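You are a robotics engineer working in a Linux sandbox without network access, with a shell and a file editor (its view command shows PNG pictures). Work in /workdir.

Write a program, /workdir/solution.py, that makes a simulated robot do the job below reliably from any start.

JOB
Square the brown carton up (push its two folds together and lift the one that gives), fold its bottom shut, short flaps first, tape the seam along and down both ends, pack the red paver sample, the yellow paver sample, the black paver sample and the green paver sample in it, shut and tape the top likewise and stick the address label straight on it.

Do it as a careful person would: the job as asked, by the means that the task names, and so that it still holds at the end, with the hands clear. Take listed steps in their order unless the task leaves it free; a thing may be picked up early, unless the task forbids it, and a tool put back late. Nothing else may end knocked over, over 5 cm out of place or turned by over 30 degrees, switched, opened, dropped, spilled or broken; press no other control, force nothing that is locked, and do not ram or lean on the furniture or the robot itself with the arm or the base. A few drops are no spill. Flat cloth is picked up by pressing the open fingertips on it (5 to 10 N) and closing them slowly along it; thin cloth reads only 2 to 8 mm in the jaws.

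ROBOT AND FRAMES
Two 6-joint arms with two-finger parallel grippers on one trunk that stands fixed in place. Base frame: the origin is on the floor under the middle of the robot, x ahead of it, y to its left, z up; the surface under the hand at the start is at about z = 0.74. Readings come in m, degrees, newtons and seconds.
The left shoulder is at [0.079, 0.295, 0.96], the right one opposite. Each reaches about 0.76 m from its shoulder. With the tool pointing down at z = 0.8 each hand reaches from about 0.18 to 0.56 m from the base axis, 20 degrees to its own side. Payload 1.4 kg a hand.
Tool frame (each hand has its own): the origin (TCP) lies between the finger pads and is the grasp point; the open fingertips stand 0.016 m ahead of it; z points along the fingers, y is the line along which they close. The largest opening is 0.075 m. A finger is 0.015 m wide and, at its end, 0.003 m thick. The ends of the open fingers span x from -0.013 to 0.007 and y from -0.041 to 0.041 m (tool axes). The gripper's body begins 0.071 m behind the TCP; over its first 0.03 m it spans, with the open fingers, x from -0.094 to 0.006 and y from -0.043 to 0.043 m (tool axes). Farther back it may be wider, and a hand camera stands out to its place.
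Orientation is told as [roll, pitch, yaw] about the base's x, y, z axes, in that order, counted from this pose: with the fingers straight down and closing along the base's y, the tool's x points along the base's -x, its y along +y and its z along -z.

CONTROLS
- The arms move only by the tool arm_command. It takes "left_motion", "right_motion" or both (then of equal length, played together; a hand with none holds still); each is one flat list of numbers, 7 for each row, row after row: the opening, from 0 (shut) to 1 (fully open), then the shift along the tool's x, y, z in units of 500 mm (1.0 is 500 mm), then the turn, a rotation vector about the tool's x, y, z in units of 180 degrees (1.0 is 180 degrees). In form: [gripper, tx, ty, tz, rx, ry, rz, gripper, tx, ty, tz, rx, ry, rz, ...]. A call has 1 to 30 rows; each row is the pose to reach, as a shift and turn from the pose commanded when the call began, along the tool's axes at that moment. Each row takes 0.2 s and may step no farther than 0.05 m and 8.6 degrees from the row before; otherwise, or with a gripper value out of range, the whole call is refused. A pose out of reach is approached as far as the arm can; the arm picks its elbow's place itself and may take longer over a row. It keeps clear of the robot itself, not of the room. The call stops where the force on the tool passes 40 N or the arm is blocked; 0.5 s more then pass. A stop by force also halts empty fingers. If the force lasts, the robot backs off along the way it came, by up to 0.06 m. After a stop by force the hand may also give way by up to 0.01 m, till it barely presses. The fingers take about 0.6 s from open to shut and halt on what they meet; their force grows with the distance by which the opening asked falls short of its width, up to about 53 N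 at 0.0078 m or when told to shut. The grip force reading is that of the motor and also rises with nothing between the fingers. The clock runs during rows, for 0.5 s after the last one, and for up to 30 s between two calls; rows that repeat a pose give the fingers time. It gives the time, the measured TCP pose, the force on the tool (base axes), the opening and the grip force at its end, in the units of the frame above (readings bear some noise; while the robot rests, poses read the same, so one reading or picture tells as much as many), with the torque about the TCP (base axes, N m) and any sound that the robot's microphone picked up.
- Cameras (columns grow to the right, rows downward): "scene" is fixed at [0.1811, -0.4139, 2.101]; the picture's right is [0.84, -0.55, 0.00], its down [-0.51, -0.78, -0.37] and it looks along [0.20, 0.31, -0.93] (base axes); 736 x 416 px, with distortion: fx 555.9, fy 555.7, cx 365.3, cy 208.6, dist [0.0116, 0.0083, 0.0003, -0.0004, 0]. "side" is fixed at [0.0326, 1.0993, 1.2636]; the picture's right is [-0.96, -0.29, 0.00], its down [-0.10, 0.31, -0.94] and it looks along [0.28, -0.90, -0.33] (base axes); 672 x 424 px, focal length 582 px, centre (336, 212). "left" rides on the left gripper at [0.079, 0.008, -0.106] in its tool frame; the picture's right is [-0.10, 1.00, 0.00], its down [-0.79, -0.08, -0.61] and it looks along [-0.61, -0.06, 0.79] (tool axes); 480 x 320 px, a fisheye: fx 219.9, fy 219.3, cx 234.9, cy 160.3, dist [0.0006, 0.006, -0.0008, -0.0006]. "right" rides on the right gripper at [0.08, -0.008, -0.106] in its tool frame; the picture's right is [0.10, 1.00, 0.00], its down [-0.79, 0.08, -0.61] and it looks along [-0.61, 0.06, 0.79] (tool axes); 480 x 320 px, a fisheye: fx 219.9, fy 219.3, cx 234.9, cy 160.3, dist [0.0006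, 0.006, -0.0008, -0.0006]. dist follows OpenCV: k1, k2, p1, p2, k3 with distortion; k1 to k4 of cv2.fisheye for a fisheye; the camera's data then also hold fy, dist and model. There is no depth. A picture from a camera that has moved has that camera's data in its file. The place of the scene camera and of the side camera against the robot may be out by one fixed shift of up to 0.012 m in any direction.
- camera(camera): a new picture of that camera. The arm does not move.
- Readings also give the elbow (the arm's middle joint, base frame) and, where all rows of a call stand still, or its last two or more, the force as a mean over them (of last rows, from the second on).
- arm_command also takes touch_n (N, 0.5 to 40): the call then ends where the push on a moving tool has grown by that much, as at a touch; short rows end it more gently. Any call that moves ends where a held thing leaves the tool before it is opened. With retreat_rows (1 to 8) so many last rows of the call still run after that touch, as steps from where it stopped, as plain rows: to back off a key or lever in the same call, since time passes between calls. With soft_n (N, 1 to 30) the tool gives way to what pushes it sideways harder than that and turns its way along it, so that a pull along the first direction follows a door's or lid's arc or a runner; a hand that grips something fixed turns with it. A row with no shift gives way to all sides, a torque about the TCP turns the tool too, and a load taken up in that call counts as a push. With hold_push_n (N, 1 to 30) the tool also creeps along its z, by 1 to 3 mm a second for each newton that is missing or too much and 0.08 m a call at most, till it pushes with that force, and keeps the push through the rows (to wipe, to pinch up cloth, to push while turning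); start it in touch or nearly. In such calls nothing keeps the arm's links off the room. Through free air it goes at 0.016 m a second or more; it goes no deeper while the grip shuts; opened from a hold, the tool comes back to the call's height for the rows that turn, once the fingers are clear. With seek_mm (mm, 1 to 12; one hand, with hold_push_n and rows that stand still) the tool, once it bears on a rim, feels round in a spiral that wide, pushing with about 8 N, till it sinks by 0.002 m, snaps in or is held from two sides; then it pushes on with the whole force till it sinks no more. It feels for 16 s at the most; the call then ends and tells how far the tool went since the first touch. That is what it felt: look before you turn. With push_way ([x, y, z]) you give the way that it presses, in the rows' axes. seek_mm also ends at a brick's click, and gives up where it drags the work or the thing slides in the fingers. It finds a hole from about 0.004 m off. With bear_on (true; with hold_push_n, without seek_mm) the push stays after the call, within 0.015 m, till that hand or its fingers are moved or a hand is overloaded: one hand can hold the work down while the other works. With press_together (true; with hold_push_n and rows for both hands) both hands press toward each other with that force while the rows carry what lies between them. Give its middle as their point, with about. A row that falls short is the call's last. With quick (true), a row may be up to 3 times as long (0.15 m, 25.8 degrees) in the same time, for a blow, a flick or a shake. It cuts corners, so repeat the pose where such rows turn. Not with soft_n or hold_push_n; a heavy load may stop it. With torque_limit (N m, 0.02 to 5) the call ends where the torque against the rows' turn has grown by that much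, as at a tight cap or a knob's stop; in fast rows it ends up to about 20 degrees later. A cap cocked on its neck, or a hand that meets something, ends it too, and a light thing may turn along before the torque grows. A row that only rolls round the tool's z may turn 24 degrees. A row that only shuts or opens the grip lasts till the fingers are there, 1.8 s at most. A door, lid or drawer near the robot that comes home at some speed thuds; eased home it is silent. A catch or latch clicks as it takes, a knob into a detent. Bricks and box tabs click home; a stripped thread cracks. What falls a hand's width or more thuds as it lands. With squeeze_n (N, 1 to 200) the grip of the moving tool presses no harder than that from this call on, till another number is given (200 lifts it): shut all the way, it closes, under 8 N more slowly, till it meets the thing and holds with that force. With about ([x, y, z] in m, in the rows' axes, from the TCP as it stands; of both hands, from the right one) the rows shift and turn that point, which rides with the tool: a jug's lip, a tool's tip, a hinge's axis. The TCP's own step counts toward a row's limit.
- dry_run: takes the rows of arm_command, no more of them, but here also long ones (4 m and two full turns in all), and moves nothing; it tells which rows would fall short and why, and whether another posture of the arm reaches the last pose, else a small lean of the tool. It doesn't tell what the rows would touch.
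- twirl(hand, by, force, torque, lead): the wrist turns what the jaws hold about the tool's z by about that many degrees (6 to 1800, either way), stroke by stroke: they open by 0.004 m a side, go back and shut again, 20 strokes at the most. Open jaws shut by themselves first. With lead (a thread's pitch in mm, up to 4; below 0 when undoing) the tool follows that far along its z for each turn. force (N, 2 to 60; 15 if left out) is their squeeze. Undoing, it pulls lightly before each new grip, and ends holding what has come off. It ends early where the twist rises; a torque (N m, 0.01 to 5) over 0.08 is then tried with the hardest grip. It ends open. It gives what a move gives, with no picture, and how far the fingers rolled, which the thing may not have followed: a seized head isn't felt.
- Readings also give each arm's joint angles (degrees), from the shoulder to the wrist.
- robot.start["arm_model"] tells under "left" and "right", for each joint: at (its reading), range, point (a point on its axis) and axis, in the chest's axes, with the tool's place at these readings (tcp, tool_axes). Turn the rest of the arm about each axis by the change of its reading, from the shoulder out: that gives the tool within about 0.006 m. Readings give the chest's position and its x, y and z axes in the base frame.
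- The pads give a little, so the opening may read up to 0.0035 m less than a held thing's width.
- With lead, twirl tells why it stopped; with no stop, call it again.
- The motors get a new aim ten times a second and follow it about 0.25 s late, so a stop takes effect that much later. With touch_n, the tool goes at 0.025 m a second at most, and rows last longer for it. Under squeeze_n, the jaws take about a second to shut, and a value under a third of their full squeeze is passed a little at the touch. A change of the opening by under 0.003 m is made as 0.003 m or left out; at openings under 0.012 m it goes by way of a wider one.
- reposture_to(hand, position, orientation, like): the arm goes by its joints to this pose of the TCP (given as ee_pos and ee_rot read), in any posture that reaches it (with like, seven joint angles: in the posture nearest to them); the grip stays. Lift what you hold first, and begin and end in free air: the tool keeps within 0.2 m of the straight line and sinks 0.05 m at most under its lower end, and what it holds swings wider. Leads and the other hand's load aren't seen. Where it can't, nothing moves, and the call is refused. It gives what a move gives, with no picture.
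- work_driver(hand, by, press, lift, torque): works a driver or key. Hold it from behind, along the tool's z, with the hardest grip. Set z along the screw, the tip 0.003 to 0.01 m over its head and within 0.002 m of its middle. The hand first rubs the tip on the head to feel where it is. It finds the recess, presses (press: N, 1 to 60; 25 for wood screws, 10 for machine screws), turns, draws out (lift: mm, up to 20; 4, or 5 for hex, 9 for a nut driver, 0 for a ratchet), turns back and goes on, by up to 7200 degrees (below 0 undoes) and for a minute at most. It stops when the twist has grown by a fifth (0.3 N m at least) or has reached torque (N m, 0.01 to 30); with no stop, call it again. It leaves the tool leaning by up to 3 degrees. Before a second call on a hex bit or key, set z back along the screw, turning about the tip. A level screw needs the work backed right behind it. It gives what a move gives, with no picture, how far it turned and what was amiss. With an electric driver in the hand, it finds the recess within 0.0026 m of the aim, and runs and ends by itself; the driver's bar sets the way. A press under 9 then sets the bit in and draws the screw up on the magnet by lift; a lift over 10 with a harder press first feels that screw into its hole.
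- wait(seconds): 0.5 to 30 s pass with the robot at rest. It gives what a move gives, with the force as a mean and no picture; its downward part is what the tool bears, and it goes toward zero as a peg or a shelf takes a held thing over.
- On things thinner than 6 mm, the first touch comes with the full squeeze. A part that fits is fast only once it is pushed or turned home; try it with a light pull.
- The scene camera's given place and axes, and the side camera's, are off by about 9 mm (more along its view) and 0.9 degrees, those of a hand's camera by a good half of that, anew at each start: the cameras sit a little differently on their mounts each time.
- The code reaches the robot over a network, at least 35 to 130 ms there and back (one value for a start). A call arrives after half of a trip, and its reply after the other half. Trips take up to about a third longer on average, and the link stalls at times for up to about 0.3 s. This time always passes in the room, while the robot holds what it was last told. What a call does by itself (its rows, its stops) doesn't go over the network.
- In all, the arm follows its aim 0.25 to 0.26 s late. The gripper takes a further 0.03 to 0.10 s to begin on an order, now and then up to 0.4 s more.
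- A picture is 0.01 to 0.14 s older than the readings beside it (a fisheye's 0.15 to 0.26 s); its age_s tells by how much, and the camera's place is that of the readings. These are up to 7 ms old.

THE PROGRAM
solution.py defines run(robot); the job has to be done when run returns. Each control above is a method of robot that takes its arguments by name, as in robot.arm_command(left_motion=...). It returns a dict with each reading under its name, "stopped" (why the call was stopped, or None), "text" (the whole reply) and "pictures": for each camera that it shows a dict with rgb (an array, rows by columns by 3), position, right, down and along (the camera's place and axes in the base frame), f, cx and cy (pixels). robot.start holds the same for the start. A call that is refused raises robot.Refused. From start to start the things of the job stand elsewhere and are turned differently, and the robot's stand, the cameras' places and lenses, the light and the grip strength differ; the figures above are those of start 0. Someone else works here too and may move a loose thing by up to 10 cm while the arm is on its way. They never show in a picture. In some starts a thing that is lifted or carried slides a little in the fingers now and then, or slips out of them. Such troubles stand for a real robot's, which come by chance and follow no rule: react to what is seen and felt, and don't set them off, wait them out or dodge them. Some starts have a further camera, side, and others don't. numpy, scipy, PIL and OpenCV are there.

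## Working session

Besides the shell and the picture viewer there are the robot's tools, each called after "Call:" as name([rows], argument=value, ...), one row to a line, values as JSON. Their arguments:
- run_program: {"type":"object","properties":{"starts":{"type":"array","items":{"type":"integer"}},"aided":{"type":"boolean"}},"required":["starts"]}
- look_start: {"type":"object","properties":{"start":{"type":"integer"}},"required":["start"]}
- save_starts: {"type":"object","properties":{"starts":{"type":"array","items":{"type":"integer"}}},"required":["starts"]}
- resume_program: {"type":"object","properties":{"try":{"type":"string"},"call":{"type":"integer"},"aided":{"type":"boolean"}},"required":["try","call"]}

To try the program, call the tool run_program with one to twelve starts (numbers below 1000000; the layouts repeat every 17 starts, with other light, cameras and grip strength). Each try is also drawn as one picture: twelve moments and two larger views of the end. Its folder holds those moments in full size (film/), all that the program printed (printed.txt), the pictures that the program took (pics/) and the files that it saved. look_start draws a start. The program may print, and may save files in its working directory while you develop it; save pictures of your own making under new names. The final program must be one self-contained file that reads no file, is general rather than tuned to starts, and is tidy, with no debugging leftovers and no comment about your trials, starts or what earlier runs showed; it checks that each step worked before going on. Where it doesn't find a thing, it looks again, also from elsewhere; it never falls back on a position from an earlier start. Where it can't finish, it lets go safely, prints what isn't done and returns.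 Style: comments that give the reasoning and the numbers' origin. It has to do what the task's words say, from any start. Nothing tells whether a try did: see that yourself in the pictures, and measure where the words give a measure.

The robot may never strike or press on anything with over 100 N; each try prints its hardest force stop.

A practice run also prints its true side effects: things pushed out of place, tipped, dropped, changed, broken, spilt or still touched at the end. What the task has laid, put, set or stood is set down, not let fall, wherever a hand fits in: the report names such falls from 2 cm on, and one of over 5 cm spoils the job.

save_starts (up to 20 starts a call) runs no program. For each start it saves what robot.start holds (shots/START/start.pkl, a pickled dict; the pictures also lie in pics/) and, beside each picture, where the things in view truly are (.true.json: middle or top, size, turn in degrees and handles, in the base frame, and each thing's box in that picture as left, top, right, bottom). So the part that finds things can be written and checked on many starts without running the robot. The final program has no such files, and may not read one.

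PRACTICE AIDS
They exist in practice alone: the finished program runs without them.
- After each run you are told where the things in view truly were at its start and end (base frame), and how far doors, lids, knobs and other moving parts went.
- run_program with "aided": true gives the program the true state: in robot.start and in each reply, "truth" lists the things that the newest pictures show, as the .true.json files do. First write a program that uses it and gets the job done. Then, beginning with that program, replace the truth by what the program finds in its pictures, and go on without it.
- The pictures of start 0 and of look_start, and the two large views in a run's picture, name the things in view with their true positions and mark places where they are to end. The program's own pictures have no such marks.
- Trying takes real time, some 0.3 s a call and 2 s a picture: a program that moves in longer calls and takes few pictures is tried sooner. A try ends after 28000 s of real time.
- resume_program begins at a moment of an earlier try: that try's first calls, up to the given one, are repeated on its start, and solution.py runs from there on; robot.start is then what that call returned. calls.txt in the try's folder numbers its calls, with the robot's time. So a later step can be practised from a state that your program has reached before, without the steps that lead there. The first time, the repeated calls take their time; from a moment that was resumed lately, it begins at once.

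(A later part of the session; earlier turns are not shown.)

View /workdir/v/a.png

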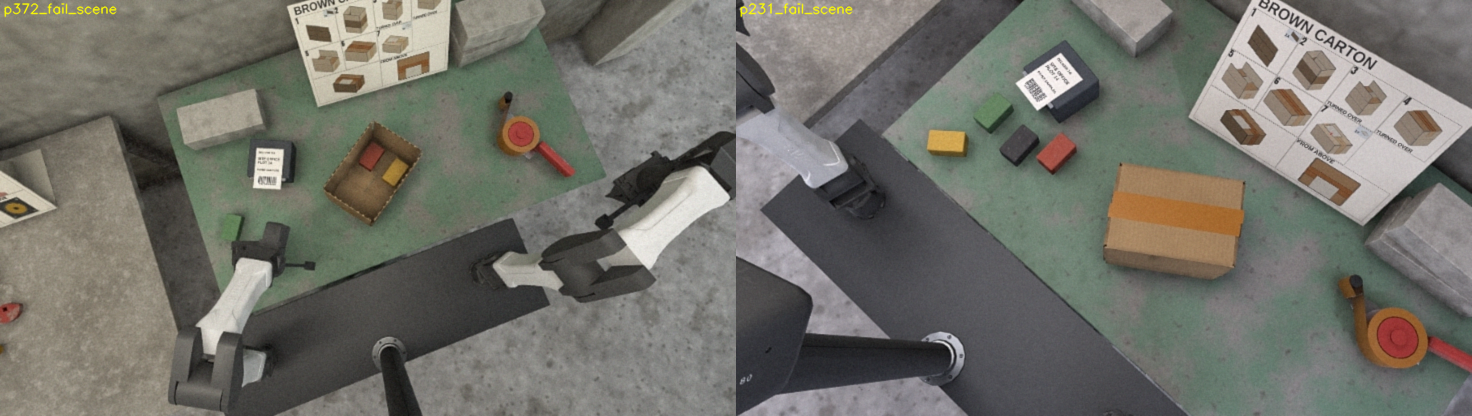

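```bash
cd /workdir; ls; ls dev; wc -l dev/*.py
```

```text
dev
pics
runs
shots
solution.py
start0
v
__pycache__
an_base.py
an_body.py
an_c.py
an_cal2.py
an_col.py
an_f.py
an_flap.py
an_g.py
an_guard.py
an_guard2.py
an_gun.py
an_j.py
an_k.py
an_kp.py
an_lay.py
an_lay2.py
an_m.py
an_m2.py
an_o.py
an_ortho.py
an_p.py
an_r.py
an_tab.py
an_tape.py
an_tape2.py
an_turn.py
an_turn2.py
an_turn3.py
an_x.py
calib.py
calposes.py
cam.py
core.py
d_black.py
d_black2.py
d_brace.py
d_fix.py
d_fork.py
d_gun.py
d_gun2.py
d_gun3.py
d_near.py
d_pack.py
d_plat.py
d_pop.py
d_pop2.py
d_room.py
d_scan.py
d_scan2.py
d_slide.py
d_steady.py
d_steady2.py
d_steady3.py
d_steady4.py
dbg.py
design.py
dry.py
dryall.sh
e1.py
ed.py
fake.py
flaps.py
harness.py
job.py
job_v0.py
job_v1.py
job_v2.py
job_v3.py
job_v4.py
job_v5.py
kin.py
lay_draw.py
layouts.pkl
lib0.py
mont.py
plan.py
rec.py
reg.py
replay.py
s2.py
s3.py
s4.py
s5.py
s6.py
s7.py
s8.py
search.py
see.py
see_v1.py
shape.py
show.py
t_see.py
t_top.py
x_stand.py
xh.py
    11 dev/an_base.py
    17 dev/an_body.py
    23 dev/an_c.py
    13 dev/an_cal2.py
    30 dev/an_col.py
    12 dev/an_f.py
    10 dev/an_flap.py
    36 dev/an_g.py
    21 dev/an_guard.py
    21 dev/an_guard2.py
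    20 dev/an_gun.py
    47 dev/an_j.py
    43 dev/an_k.py
    16 dev/an_kp.py
    32 dev/an_lay.py
    12 dev/an_lay2.py
    30 dev/an_m.py
     7 dev/an_m2.py
    11 dev/an_o.py
    10 dev/an_ortho.py
    23 dev/an_p.py
    15 dev/an_r.py
    13 dev/an_tab.py
    16 dev/an_tape.py
    10 dev/an_tape2.py
    22 dev/an_turn.py
    17 dev/an_turn2.py
    20 dev/an_turn3.py
    25 dev/an_x.py
    32 dev/calib.py
     3 dev/calposes.py
    81 dev/cam.py
   366 dev/core.py
    20 dev/d_black.py
    13 dev/d_black2.py
    23 dev/d_brace.py
     8 dev/d_fix.py
    11 dev/d_fork.py
    15 dev/d_gun.py
    15 dev/d_gun2.py
    19 dev/d_gun3.py
    15 dev/d_near.py
    11 dev/d_pack.py
     7 dev/d_plat.py
    10 dev/d_pop.py
    16 dev/d_pop2.py
    10 dev/d_room.py
    17 dev/d_scan.py
     2 dev/d_scan2.py
    11 dev/d_slide.py
    33 dev/d_steady.py
    31 dev/d_steady2.py
    27 dev/d_steady3.py
    26 dev/d_steady4.py
    88 dev/dbg.py
    44 dev/design.py
    84 dev/dry.py
   109 dev/e1.py
     8 dev/ed.py
    47 dev/fake.py
    30 dev/flaps.py
    89 dev/harness.py
  1061 dev/job.py
   680 dev/job_v0.py
   740 dev/job_v1.py
   899 dev/job_v2.py
   941 dev/job_v3.py
   966 dev/job_v4.py
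  1031 dev/job_v5.py
   153 dev/kin.py
    21 dev/lay_draw.py
    86 dev/lib0.py
    20 dev/mont.py
    92 dev/plan.py
    43 dev/rec.py
   111 dev/reg.py
    41 dev/replay.py
    28 dev/s2.py
    18 dev/s3.py
     9 dev/s4.py
    24 dev/s5.py
    28 dev/s6.py
     8 dev/s7.py
     9 dev/s8.py
    33 dev/search.py
   186 dev/see.py
   181 dev/see_v1.py
    47 dev/shape.py
    19 dev/show.py
    29 dev/t_see.py
    48 dev/t_top.py
    32 dev/x_stand.py
    29 dev/xh.py
  9517 total
```

```bash
cd /workdir/dev; sed -n 1,420p job.py
```

```text
from see import *
from itertools import product

PAVERS = ('red', 'yellow', 'black', 'green')
# Colour, shape and the turns at which to search for each loose thing.
THINGS = {'label': ('white', LABEL, range(-64, 65, 8)), 'carton': ('card', FLAT, range(-150, 30, 5)), 'gun': ('red', GUN, range(-60, 100, 6)),
          **{name: (name, PAVER, range(0, 180, 12)) for name in PAVERS}}
LOOKOUTS = [vec(j, 0, 100, 76, 90, 0) for j in (-10, 30, -40)]
BOTTOM, TOP = 0.171, 0.098
ALL_UP = dict.fromkeys(SIDES, 0)
TIP_END = brick((-0.0105, 0.0045), (-0.003, 0.003), (0.016,)) - TIP

ROLLER = Pose((0, 0, 0.029))
GRIPS_A = [ROLLER @ Pose((-0.21, 0.033, -0.004), aim(0, dip)) for dip in (85, 75, 65, 55)]
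GRIP_B = ROLLER @ Pose((-0.178, 0.033, -0.004), rot(Y, -20) @ rot(Z, 180) @ DOWN)
GUN_UP = np.column_stack([-Z, X, -Y])


def block(T, x, y, z):
    low, high = np.transpose([x, y, z])
    return T @ Pose((low + high) / 2), (high - low) / 2


def outline(x, y):
    """A rectangle on the table as small balls."""
    return np.array([(a, b, 0.004, 0.0) for a in np.linspace(*x, 13) for b in np.linspace(*y, 9)])


def gap_to(balls, blocks):
    return min(from_block(balls, T, half).min() for T, half in blocks)


def best(options, score):
    scores = [score(o) for o in options]
    return options[int(np.argmax(scores))], max(scores)


def heading(arm, point):
    d = point - arm.kin.base
    return np.degrees(np.arctan2(d[1], d[0]))


def slid(P, spot, shift):
    """Where a paver ends that is dragged by a spot of it; its friction acts at a mean radius of 0.0235 m."""
    for _ in range(5):
        r = P.R @ spot
        P = P.turned(Z, np.degrees(np.cross(r, shift / 5)[2] / (0.0235 ** 2 + r @ r)), P @ spot).shifted(shift / 5)
    return P


def fold_poses(F):
    """Hands at the two folds of the flat carton F, as functions of the way out from the fold, the height and the pushes inward and down."""
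    def left(out, up=0.001, f=0, down=0):
        return pushing(F @ tip_at((-0.114 - out, 0, up), aim(0, 52, -90)), F.R @ vec(f, 0, -down), TIP)

    def right(out, up=0.003, f=0, down=0):
        return pushing(F @ tip_at((0.265 + out, 0, up), aim(90, 68)), F.R @ vec(-f, 0, -down), TIP)
    return left, right


def vee(F, corner, f=0, out=0.0, up=0.0):
    """Open jaws astride the carton's upper right edge, the tube being opened to that corner angle."""
    R, a = rot(Y, 18) @ aim(90, 68), np.radians(corner)
    edge = vec(0.113 + 0.15 * np.cos(a) + out, 0, 0.008 + 0.15 * np.sin(a) + up)
    finger = min((R @ vec(-0.003, y, 0.015) for y in (-0.031, 0.031)), key=lambda p: p[0])
    return pushing(F @ Pose(edge - 0.06 * X - finger, R), F.R @ vec(-1.5 * (f > 0), 0, -f), TIP)


def tipping(start, end, tilt, pitch, bend=None, lift=0.0):
    """Hand on the upper bottom flap while the tube goes over from lying at start to standing at end."""
    a = np.radians(tilt)
    middle = start.toward(end, tilt / 90).shifted(0, 0, 0.077 * np.cos(a) + 0.123 * np.sin(a) + lift)
    flap = rot(X, -(pitch - tilt if bend is None else bend)) @ vec(0, -0.055, 0)
    return middle @ Pose(rot(X, -tilt) @ (vec(-0.035, -0.048, 0.075) + flap), rot(X, -pitch) @ rot(Z, -50) @ aim(90, 0, 90))


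TIPPING = ((15, 42, 0), (30, 55, 0.005), (45, 66, 0.01), (60, 77, 0.01), (75, 88, 0.015), (90, 97, 0.025), (90, 90, 0.006))


def on_edge(arm, F, spot, style, out=0.0):
    """Shut fingertips on the table at an edge of the flat carton; spot is (point, inward), style is aim() counted from the arm's heading."""
    p, n = F @ spot[0], F.R @ spot[1]
    R = aim(heading(arm, p) + style[0], *style[1:])
    end = TIP_END @ R.T
    return tip_at(p - n * ((end @ n).max() + out) - Z * end[:, 2].min(), R)


def course(way, i, point):
    """The direction in which a point moves at the i-th of a list of poses."""
    i = max(i, 1)
    return unit(way[i] @ point - way[i - 1] @ point + 1e-6)


def above(T, share=1.0):
    """Up from a grip, and a little back along the fingers."""
    return T.along(0, 0, -0.045 * share).shifted(0, 0, 0.025 * share)


def end_tips(B, y, z, out=0.0, f=0.0):
    """Shut fingertips at the box's two end walls; a tip touches with its corner, 0.008 m nearer than its middle."""
    return [pushing(B @ tip_at((s * (0.116 + out), y + 0.008, z), R), B.R @ vec(-s * f, 0, 0), TIP) for s, R in ((-1, aim(12, 50, -95)), (1, aim(135, 40, 50)))]


def in_box(B, side, y, z, tilt, dip):
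    return B @ Pose((0.058, side * y, z), rot(X, side * tilt) @ aim(0, dip))


class Job:
    def __init__(self, robot):
        self.rig = Rig(robot)
        self.at, self.green, self.held, self.holding_down = {}, {}, {}, None
        self.box, self.H, self.bulk, self.gun_home, self.laid = None, BOTTOM, None, None, set()

    # ---- Seeing ----

    def balls(self):
        return np.concatenate([np.c_[C[0], r] for C, r in (body_balls(a, a.q + a.bend(a.q) - a.offset) for a in self.rig.arms)])

    def look(self, *arms):
        return [prepare(self.rig.look(c), self.green[c], self.balls()) for c in ('scene', *(a.side for a in arms))]

    def views(self, arms, name):
        """Pictures from where the hands are, and then, for as long as more are wanted, from elsewhere."""
        yield self.look(*arms)
        for q in LOOKOUTS:
            for arm in self.rig.arms[name == 'gun':]:
                if arm not in self.held and arm is not self.holding_down:
                    self.travel(arm, arm.pose_of(q))
                    yield self.look(arm)
                    self.park(arm)

    def spot_in(self, pictures, name):
        kind, parts, turns = THINGS[name]
        double = {'black': 'label', 'red': 'gun'}.get(name)     # the feeder and the gun have the colours of two pavers
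        skip = self.blocks_of(double) if double in self.at else ()
        before = self.at.get(name)

        def allowed(xy):
            on_top = (xy[..., 0] > self.edge - 0.03) & (xy[..., 0] < self.wall + 0.05) & (xy[..., 1] < 0.4)
            return on_top & (np.linalg.norm(xy - before.p[:2], axis=-1) < 0.2) if before else on_top

        def fitted(guess):
            middle = guess @ parts[0].mean(0)
            facing = sorted(pictures, key=lambda p: p.fisheye * np.linalg.norm(p.pose.inv() @ middle - 0.2 * Z))[:3]
            return fit(facing, kind, lambda: parts, guess)
        fits = [fitted(before)] if before else []
        if not fits or fits[0].share < 0.88:
            fits.append(fitted(search(pictures, kind, parts, turns, allowed, skip)))
        found = max(fits, key=lambda f: f.area)
        sure = found.share > (0.55 if before and before.gap(found.pose)[0] < 0.015 else 0.7)      # glare may take the colour out of one face
        if sure:
            self.at[name] = found.pose
        return sure

    def find(self, name, *arms):
        """Look where a loose thing lies now; true if that is about where it was thought to be."""
        before = self.at.get(name)
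        for i, pictures in enumerate(self.views(arms, name)):
            if self.spot_in(pictures, name):
                return i == 0 and before is not None and (np.array(before.gap(self.at[name])) < (0.02, 12)).all()
        raise Failed('cannot find the %s' % name)

    def see_box(self, flaps, *arms, corner=None):
        """Bring the standing box's pose up to date; flaps tells the angles of those that are not shut."""
        extra = [(flaps.get('far', 0), 4), (corner or 90, 8 if corner else 0.1)]

        def shape(far, angle):
            return standing(self.H, {**flaps, 'far': far} if flaps else {}, angle)
        T, (_, angle), share, _ = fit(self.look(*arms), 'card', shape, self.box, extra)
        if share < 0.85:
            raise Failed('the carton is not standing where it should')
        moved, self.box = self.box.gap(T)[0], T
        return angle if corner else moved

    # ---- Moving about ----

    def blocks_of(self, name):
        T = self.at[name]
        if name == 'label':     # the feeder, and the label that stands out of it
            return [block(T, (-0.036, 0.088), (-0.061, 0.061), (0, 0.075)), block(T, (-0.057, 0), (-0.038, 0.038), (0.07, 0.077))]
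        if name == 'gun':
            return [block(T, (-0.16, -0.05), (0.005, 0.115), (0, 0.058)), block(T, (-0.295, 0.012), (-0.012, 0.046), (0, 0.05))]
        points = THINGS[name][1][0]
        return [block(T, *np.transpose([points.min(0), points.max(0)]))]

    def blocks(self, *skip):
        out = [block(Pose(), (self.wall, self.wall + 0.3), (-0.9, 0.6), (0, TABLE + 0.2))]
        out += [b for name in self.at if name not in skip for b in self.blocks_of(name)]
        return out + ([block(self.box, *self.bulk)] if self.box and 'box' not in skip else [])

    def travel(self, arm, T, *then, v=0.1, skip=()):
        for _ in range(3):
            arm.bias = np.zeros(6)
            if not travel(self.rig, arm, T, self.blocks(*skip), *then, v=v):
                return
            self.rig.go(arm, arm.goal.along(0, 0, -0.025).shifted(0, 0, 0.025), v=0.1)
        raise Failed('the %s hand runs into something' % arm.side)

    def place_hands(self, left, right):
        L, R = self.rig.arms
        if apart(L, L.joints_for(left), R, R.q) < 0.02:
            self.park(R)
        self.travel(L, left)
        self.travel(R, right)

    def park(self, arm):
        if arm.goal.gap(arm.pose_of(PARK))[0] > 0.02:
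            self.travel(arm, arm.pose_of(PARK))

    def box_size(self, height):
        self.bulk = ((-LONG - 0.003, LONG + 0.003), (-WIDE - 0.003, WIDE + 0.003), (0, height))

    # ---- Taking stock ----

    def survey(self):
        rig = self.rig
        rig.park()
        for a in rig.arms:
            rig.resync(a)
        taken = [(rig.look('scene'), 'scene', self.balls())]
        for i in range(9):
            rig.move({a: a.swing(a.pose_of(vec(*SURVEY[a.side][i]))) for a in rig.arms})
            taken += [(rig.look(a.side), a.side, self.balls()) for a in rig.arms]
        rig.park()
        shots = {c: [p for p, camera, _ in taken if camera == c] for c in ('scene', 'left', 'right')}
        if calibrate(rig, shots['scene'][0], {a: shots[a.side] for a in rig.arms}) < 3:
            raise Failed('the hand cameras cannot be matched with the scene camera')
        self.green = {c: table_green(pictures) for c, pictures in shots.items()}
        pictures = [prepare(p, self.green[camera], balls) for p, camera, balls in taken]
        self.edge, self.wall = table_limits(pictures[0])
        for name in THINGS:
            if not self.spot_in([pictures[0]] + (shots['right'] if name == 'gun' else []), name):
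                self.find(name)

    def choose_places(self):
        """Where the box is to stand, and where the flat carton is to lie to be opened."""
        fixed = self.blocks('carton', 'gun', *PAVERS)
        body = outline((-LONG, LONG), (-WIDE, WIDE)) + (0, 0, 0.07, 0)

        def standing_near(x, y):
            spots = [on_table(x + dx, y + dy, -55) for dx in np.arange(-0.01, 0.021, 0.005) for dy in np.arange(-0.03, 0.011, 0.01)]
            return best(spots, lambda B: min(gap_to(placed(B, body), fixed) / 0.06, (B.p[0] - self.edge - 0.075) / 0.025, 1) - 3 * np.linalg.norm(B.p[:2] - (x, y)))[0]
        self.spot, self.upright_spot = standing_near(0.405, -0.145), standing_near(0.41, -0.115)
        spots = [on_table(x, y, yaw) for x in np.arange(0.33, 0.48, 0.02) for y in np.arange(-0.21, -0.06, 0.02) for yaw in (-90, -80, -70, -60)]
        self.flat_spot = best(spots, lambda F: self.opening_room(F, fixed) - 1.5 * F.gap(self.at['carton'])[0] - abs(yaw_of(F) + 78) / 150)[0]

    def opening_room(self, F, blocks):
        """How easily (1 at best) the flat carton is opened and stood up where it lies at F."""
        L, R = self.rig.arms
        leaning = outline((-0.19, 0.26), (-0.124, 0.124)) + (0, 0, 0.07, 0)      # bent over, the tube leans 0.08 m beyond its left fold
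        room = min(gap_to(placed(F, leaning), blocks) / 0.02, ((F @ (0.26 * X))[0] - self.edge) / 0.08, ((F @ (-0.11 * X))[0] - self.edge) / 0.05)
        if room < 0.2:
            return room - 9
        left, right = fold_poses(F)
        lifting = [tipping(F, self.spot, *pose) for pose in ((0, 30, 0), (0, 30), (45, 66))]
        return min(room, ease(L, [left(0.025), left(0)] + lifting, blocks), ease(R, [right(0), vee(F, 40), vee(F, 148)], blocks))

    def carton_ways(self):
        """Poses of the flat carton from where it lies to its spot: sliding first, turning first or both at once, the roomiest way first."""
        middle = Pose((0.075, 0, 0))
        a, b = self.at['carton'] @ middle, self.flat_spot @ middle
        fixed, sheet = self.blocks('carton', 'gun', *PAVERS), outline((-0.11, 0.26), (-0.124, 0.124))
        vias = [a.toward(b, 0.5), Pose(b.p, a.R), Pose(a.p, b.R), Pose(b.p - 0.03 * X, a.R)]
        ways = [[T @ middle.inv() for T in [a] + through(a, (via, b), 0.1, 30)] for via in vias]
        return sorted(ways, key=lambda way: sum(max(0.015 - gap_to(placed(F, sheet), fixed), 0) for F in way[1:]) + 1e-4 * len(way))

    # ---- Picking and placing ----

    def take(self, arm, name, choose):
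        """Pick a thing up; choose() gives the grip in the thing's frame and the opening. Returns the grip."""
        rig = self.rig
        widths, mass, middle, balls = (((0.022,), 0.4, vec(-0.12, 0.045, 0.029), placed(ROLLER, GUN_BALLS)) if name == 'gun' else
                                       ((0.045, 0.035), 0.27, 0.0175 * Z, np.array([(x, 0, 0.0175, 0.03) for x in (-0.02, 0.02)])))
        for _ in range(5):
            grip, arm.opening, easy = choose()
            if easy < 0.1:
                raise Upset('the %s hand has no room to take the %s' % (arm.side, name))
            self.travel(arm, above(self.at[name] @ grip))
            if not self.find(name, arm):
                continue
            T = self.at[name] @ grip
            rig.go(arm, above(T, 0.75), v=0.1)
            rig.trim(arm)
            if arm.at.p[2] - arm.goal.p[2] < 0.012:
                rig.go(arm, T, v=0.08)
            if arm.at.p[2] - T.p[2] < 0.012:
                rig.trim(arm)
                rig.grip(arm, 0, rows=4)
                if min(abs(arm.width - w) for w in widths) < 0.004:
                    arm.load, arm.carried, arm.bias = (mass, grip.inv() @ middle), placed(grip.inv(), balls), np.zeros(6)
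                    self.held[arm] = name, grip
                    self.came_from = self.at.pop(name)
                    rig.go(arm, T.shifted(0, 0, 0.012), above(T), v=0.1)
                    return grip
            rig.grip(arm, 1.0)
            rig.go(arm, above(T, 1.2), v=0.1)
            self.find(name, arm)
        raise Failed('cannot get hold of the %s' % name)

    def release(self, arm, opening):
        name, grip = self.held.pop(arm)
        T = arm.goal @ grip.inv()
        self.at[name] = on_table(*T.p[:2], yaw_of(T))
        arm.load, arm.carried, arm.bias = (0.0, 0 * Z), np.zeros((0, 4)), np.zeros(6)
        self.rig.grip(arm, opening, rows=4)

    def put(self, arm, place):
        name, grip = self.held[arm]
        T = place @ grip
        self.travel(arm, above(T))
        self.rig.trim(arm)
        self.rig.go(arm, T.shifted(0, 0, 0.012), T.shifted(0, 0, -0.002), v=0.06)
        self.release(arm, 0.7 if name == 'gun' else 0.85)
        self.rig.go(arm, above(T, 1.1), v=0.12)
        self.find(name, arm)

    def carrying(self, action, *args):
        """Do something that carries a thing; where that slips out of the fingers, look for it and begin anew."""
        for _ in range(3):
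            try:
                return action(*args)
            except Upset:
                for arm, (name, _) in list(self.held.items()):
                    self.release(arm, 0.85)
                    self.park(arm)
                    self.find(name)
        return action(*args)

    def paver_grip(self, arm, name, dips, P=None):
        """The easiest grip across a paver, its opening and how easy it is."""
        P, blocks, before = P or self.at[name], self.blocks(name), arm.opening

        def easy(option):
            azimuth, dip, arm.opening = option
            T = P @ Pose((0, 0, 0.0255), aim(azimuth, dip))
            return ease(arm, [T, above(T)], blocks, 12, 0.008) - dip / 500 + arm.opening / 2 - 0.45
        (azimuth, dip, opening), score = best([(a, d, o) for a in (0, 180) for d in dips for o in (0.9, 0.76)], easy)
        arm.opening = before
        return Pose((0, 0, 0.0255), aim(azimuth, dip)), opening, score

    def nudge(self, name):
        """Push or pull a paver that no hand can grip, with shut fingertips, to where one can."""
        P, arms = self.at[name], self.rig.arms
        blocks, solid = self.blocks(name), self.blocks(name, 'carton')
        foot = outline((-0.0375, 0.0375), (-0.0225, 0.0225))
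        spots = [(vec(s * 0.0375, 0, 0), -s * X) for s in (-1, 1)] + [(vec(x, s * 0.0225, 0), -s * Y) for s in (-1, 1) for x in (-0.027, 0, 0.027)]
        pushes = [(spot, P.R @ rot(Z, slant) @ inward) for spot, inward in spots for slant in (-25, 0, 25)]

        def worth(push):
            end = slid(P, push[0], 0.05 * push[1])
            grip = max(self.paver_grip(a, name, (46, 60, 80), end)[2] for a in arms)
            room = min(gap_to(placed(end, foot), solid), end.p[0] - self.edge - 0.04, 0.36 - end.p[1], 0.01)
            return np.clip(grip, -1, 0.7) + 60 * room - 3 * min(np.linalg.norm(end.p - a.kin.base) for a in arms)

        def poses(arm, dip, roll, swing):
            touch = P @ spot + 0.028 * Z
            T = tip_at(touch - 0.02 * way, aim(heading(arm, touch) + swing, dip, roll))
            return [T.shifted(0, 0, 0.035), pushing(T, -6 * Z, TIP), pushing(T.shifted(0.062 * way), 4 * way - 6 * Z, TIP), T.shifted(0.055 * way + 0.04 * Z)]
        for arm in arms:
            arm.opening = 0
        styles = [(arm, dip, roll, swing) for arm in arms for dip in (28, 34, 40, 46, 55, 70) for roll in (90, -90) for swing in (0, -35, 35)]
        for spot, way in sorted(pushes, key=worth, reverse=True):
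            (arm, *style), score = best(styles, lambda o: min(ease(o[0], poses(*o), blocks, 12, 0.008), 0.8) + o[1] / 200 - abs(o[3]) / 300)
            if score > 0.6:
                break
        else:
            raise Failed('no hand can reach the %s paver' % name)
        self.park(self.rig.other(arm))
        first, *rest = poses(arm, *style)
        self.travel(arm, first, *rest, v=0.05)
        self.at[name] = slid(P, spot, 0.05 * way)
        self.park(arm)
        self.find(name)
        if 'carton' in self.at:
            self.find('carton')

    def move_paver(self, name, keep_out):
        """Put a paver where it is out of the way and easy for the left hand; the right one fetches what the left cannot."""
        L, R = self.rig.arms
        dips = (46, 52, 60, 70, 80, 90)
        for _ in range(4):
            arm = best([L, R], lambda a: self.paver_grip(a, name, dips)[2] + 0.3 * (a is L))[0]
            if self.paver_grip(arm, name, dips)[2] > 0.2:
                break
            self.nudge(name)
        self.park(self.rig.other(arm))
        scene = self.look()[0]
        other = scene.free * (1 - likeness(scene, 'table')) * (1 - likeness(scene, THINGS[name][0]))
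        others = self.blocks(name)
        grip = self.take(arm, name, lambda: self.paver_grip(arm, name, dips))
        foot = outline((-0.0375, 0.0375), (-0.0225, 0.0225))

        def fits(P):
            balls = placed(P, foot)
            room = min(gap_to(balls, others) / 0.035, (balls[:, 0].min() - self.edge) / 0.015, 1)
            if room < 0.3:
                return room - 9
            bare = 1 - 4 * scene.sample(other, placed(P, foot * (1.5, 2, 0, 1))[None, :, :3]).mean() - max(P.p[1] - 0.32, 0) * 20
            aside = min(between(balls, keep_out) / 0.02, 1) if len(keep_out) else 1
            reach = min(ease(arm, [P @ grip, above(P @ grip, 1.1)], others, 12, 0.008), max(ease(L, [P @ Pose(grip.p, aim(azimuth, 55))], others, 12, 0.008) for azimuth in (0, 180)))
            return min(room, bare, reach) + 0.5 * aside - np.linalg.norm(P.p[:2] - (0.4, 0.25))
        carried, opening, arm.carried, arm.opening = arm.carried, arm.opening, np.zeros((0, 4)), 0.85
        heading = yaw_of(Pose(R=grip.R @ DOWN))
        place = best([on_table(x, y, yaw - heading) for x in np.arange(0.24, 0.61, 0.02) for y in np.arange(0.0, 0.39, 0.02) for yaw in (-35, 0, 35)], fits)[0]
        arm.carried, arm.opening = carried, opening
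        self.put(arm, place)
        if arm is R:
            self.park(R)

    def make_room(self):
        """Clear the pavers off the carton's way, and lay the gun aside, turned as the grip for taping needs it."""
        L, R = self.rig.arms
        self.choose_places()
        way = self.carton_ways()[0]
        # The sheet itself, the left hand's place at the fold, and the box with its drift.
        keep_out = np.concatenate([placed(F, np.r_[outline((-0.11, 0.26), (-0.124, 0.124)) + (0, 0, 0, 0.012), [(-0.15, 0, 0, 0.04)]]) for F in way]
                                  + [placed(self.flat_spot, np.array([(-0.17, y, 0, 0.04) for y in (-0.07, 0, 0.07)])), *(placed(B, outline((-LONG, LONG), (-WIDE, WIDE)) + (0, 0, 0, 0.04)) for B in (self.spot, self.upright_spot))])
        for _ in range(7):
            behind = [n for n in PAVERS if self.at[n].p[1] < 0.06]      # there the box would bar the left hand's way
            name, depth = best(PAVERS, lambda n: -gap_to(keep_out, self.blocks_of(n)) + 0.3 * (n in behind))
```

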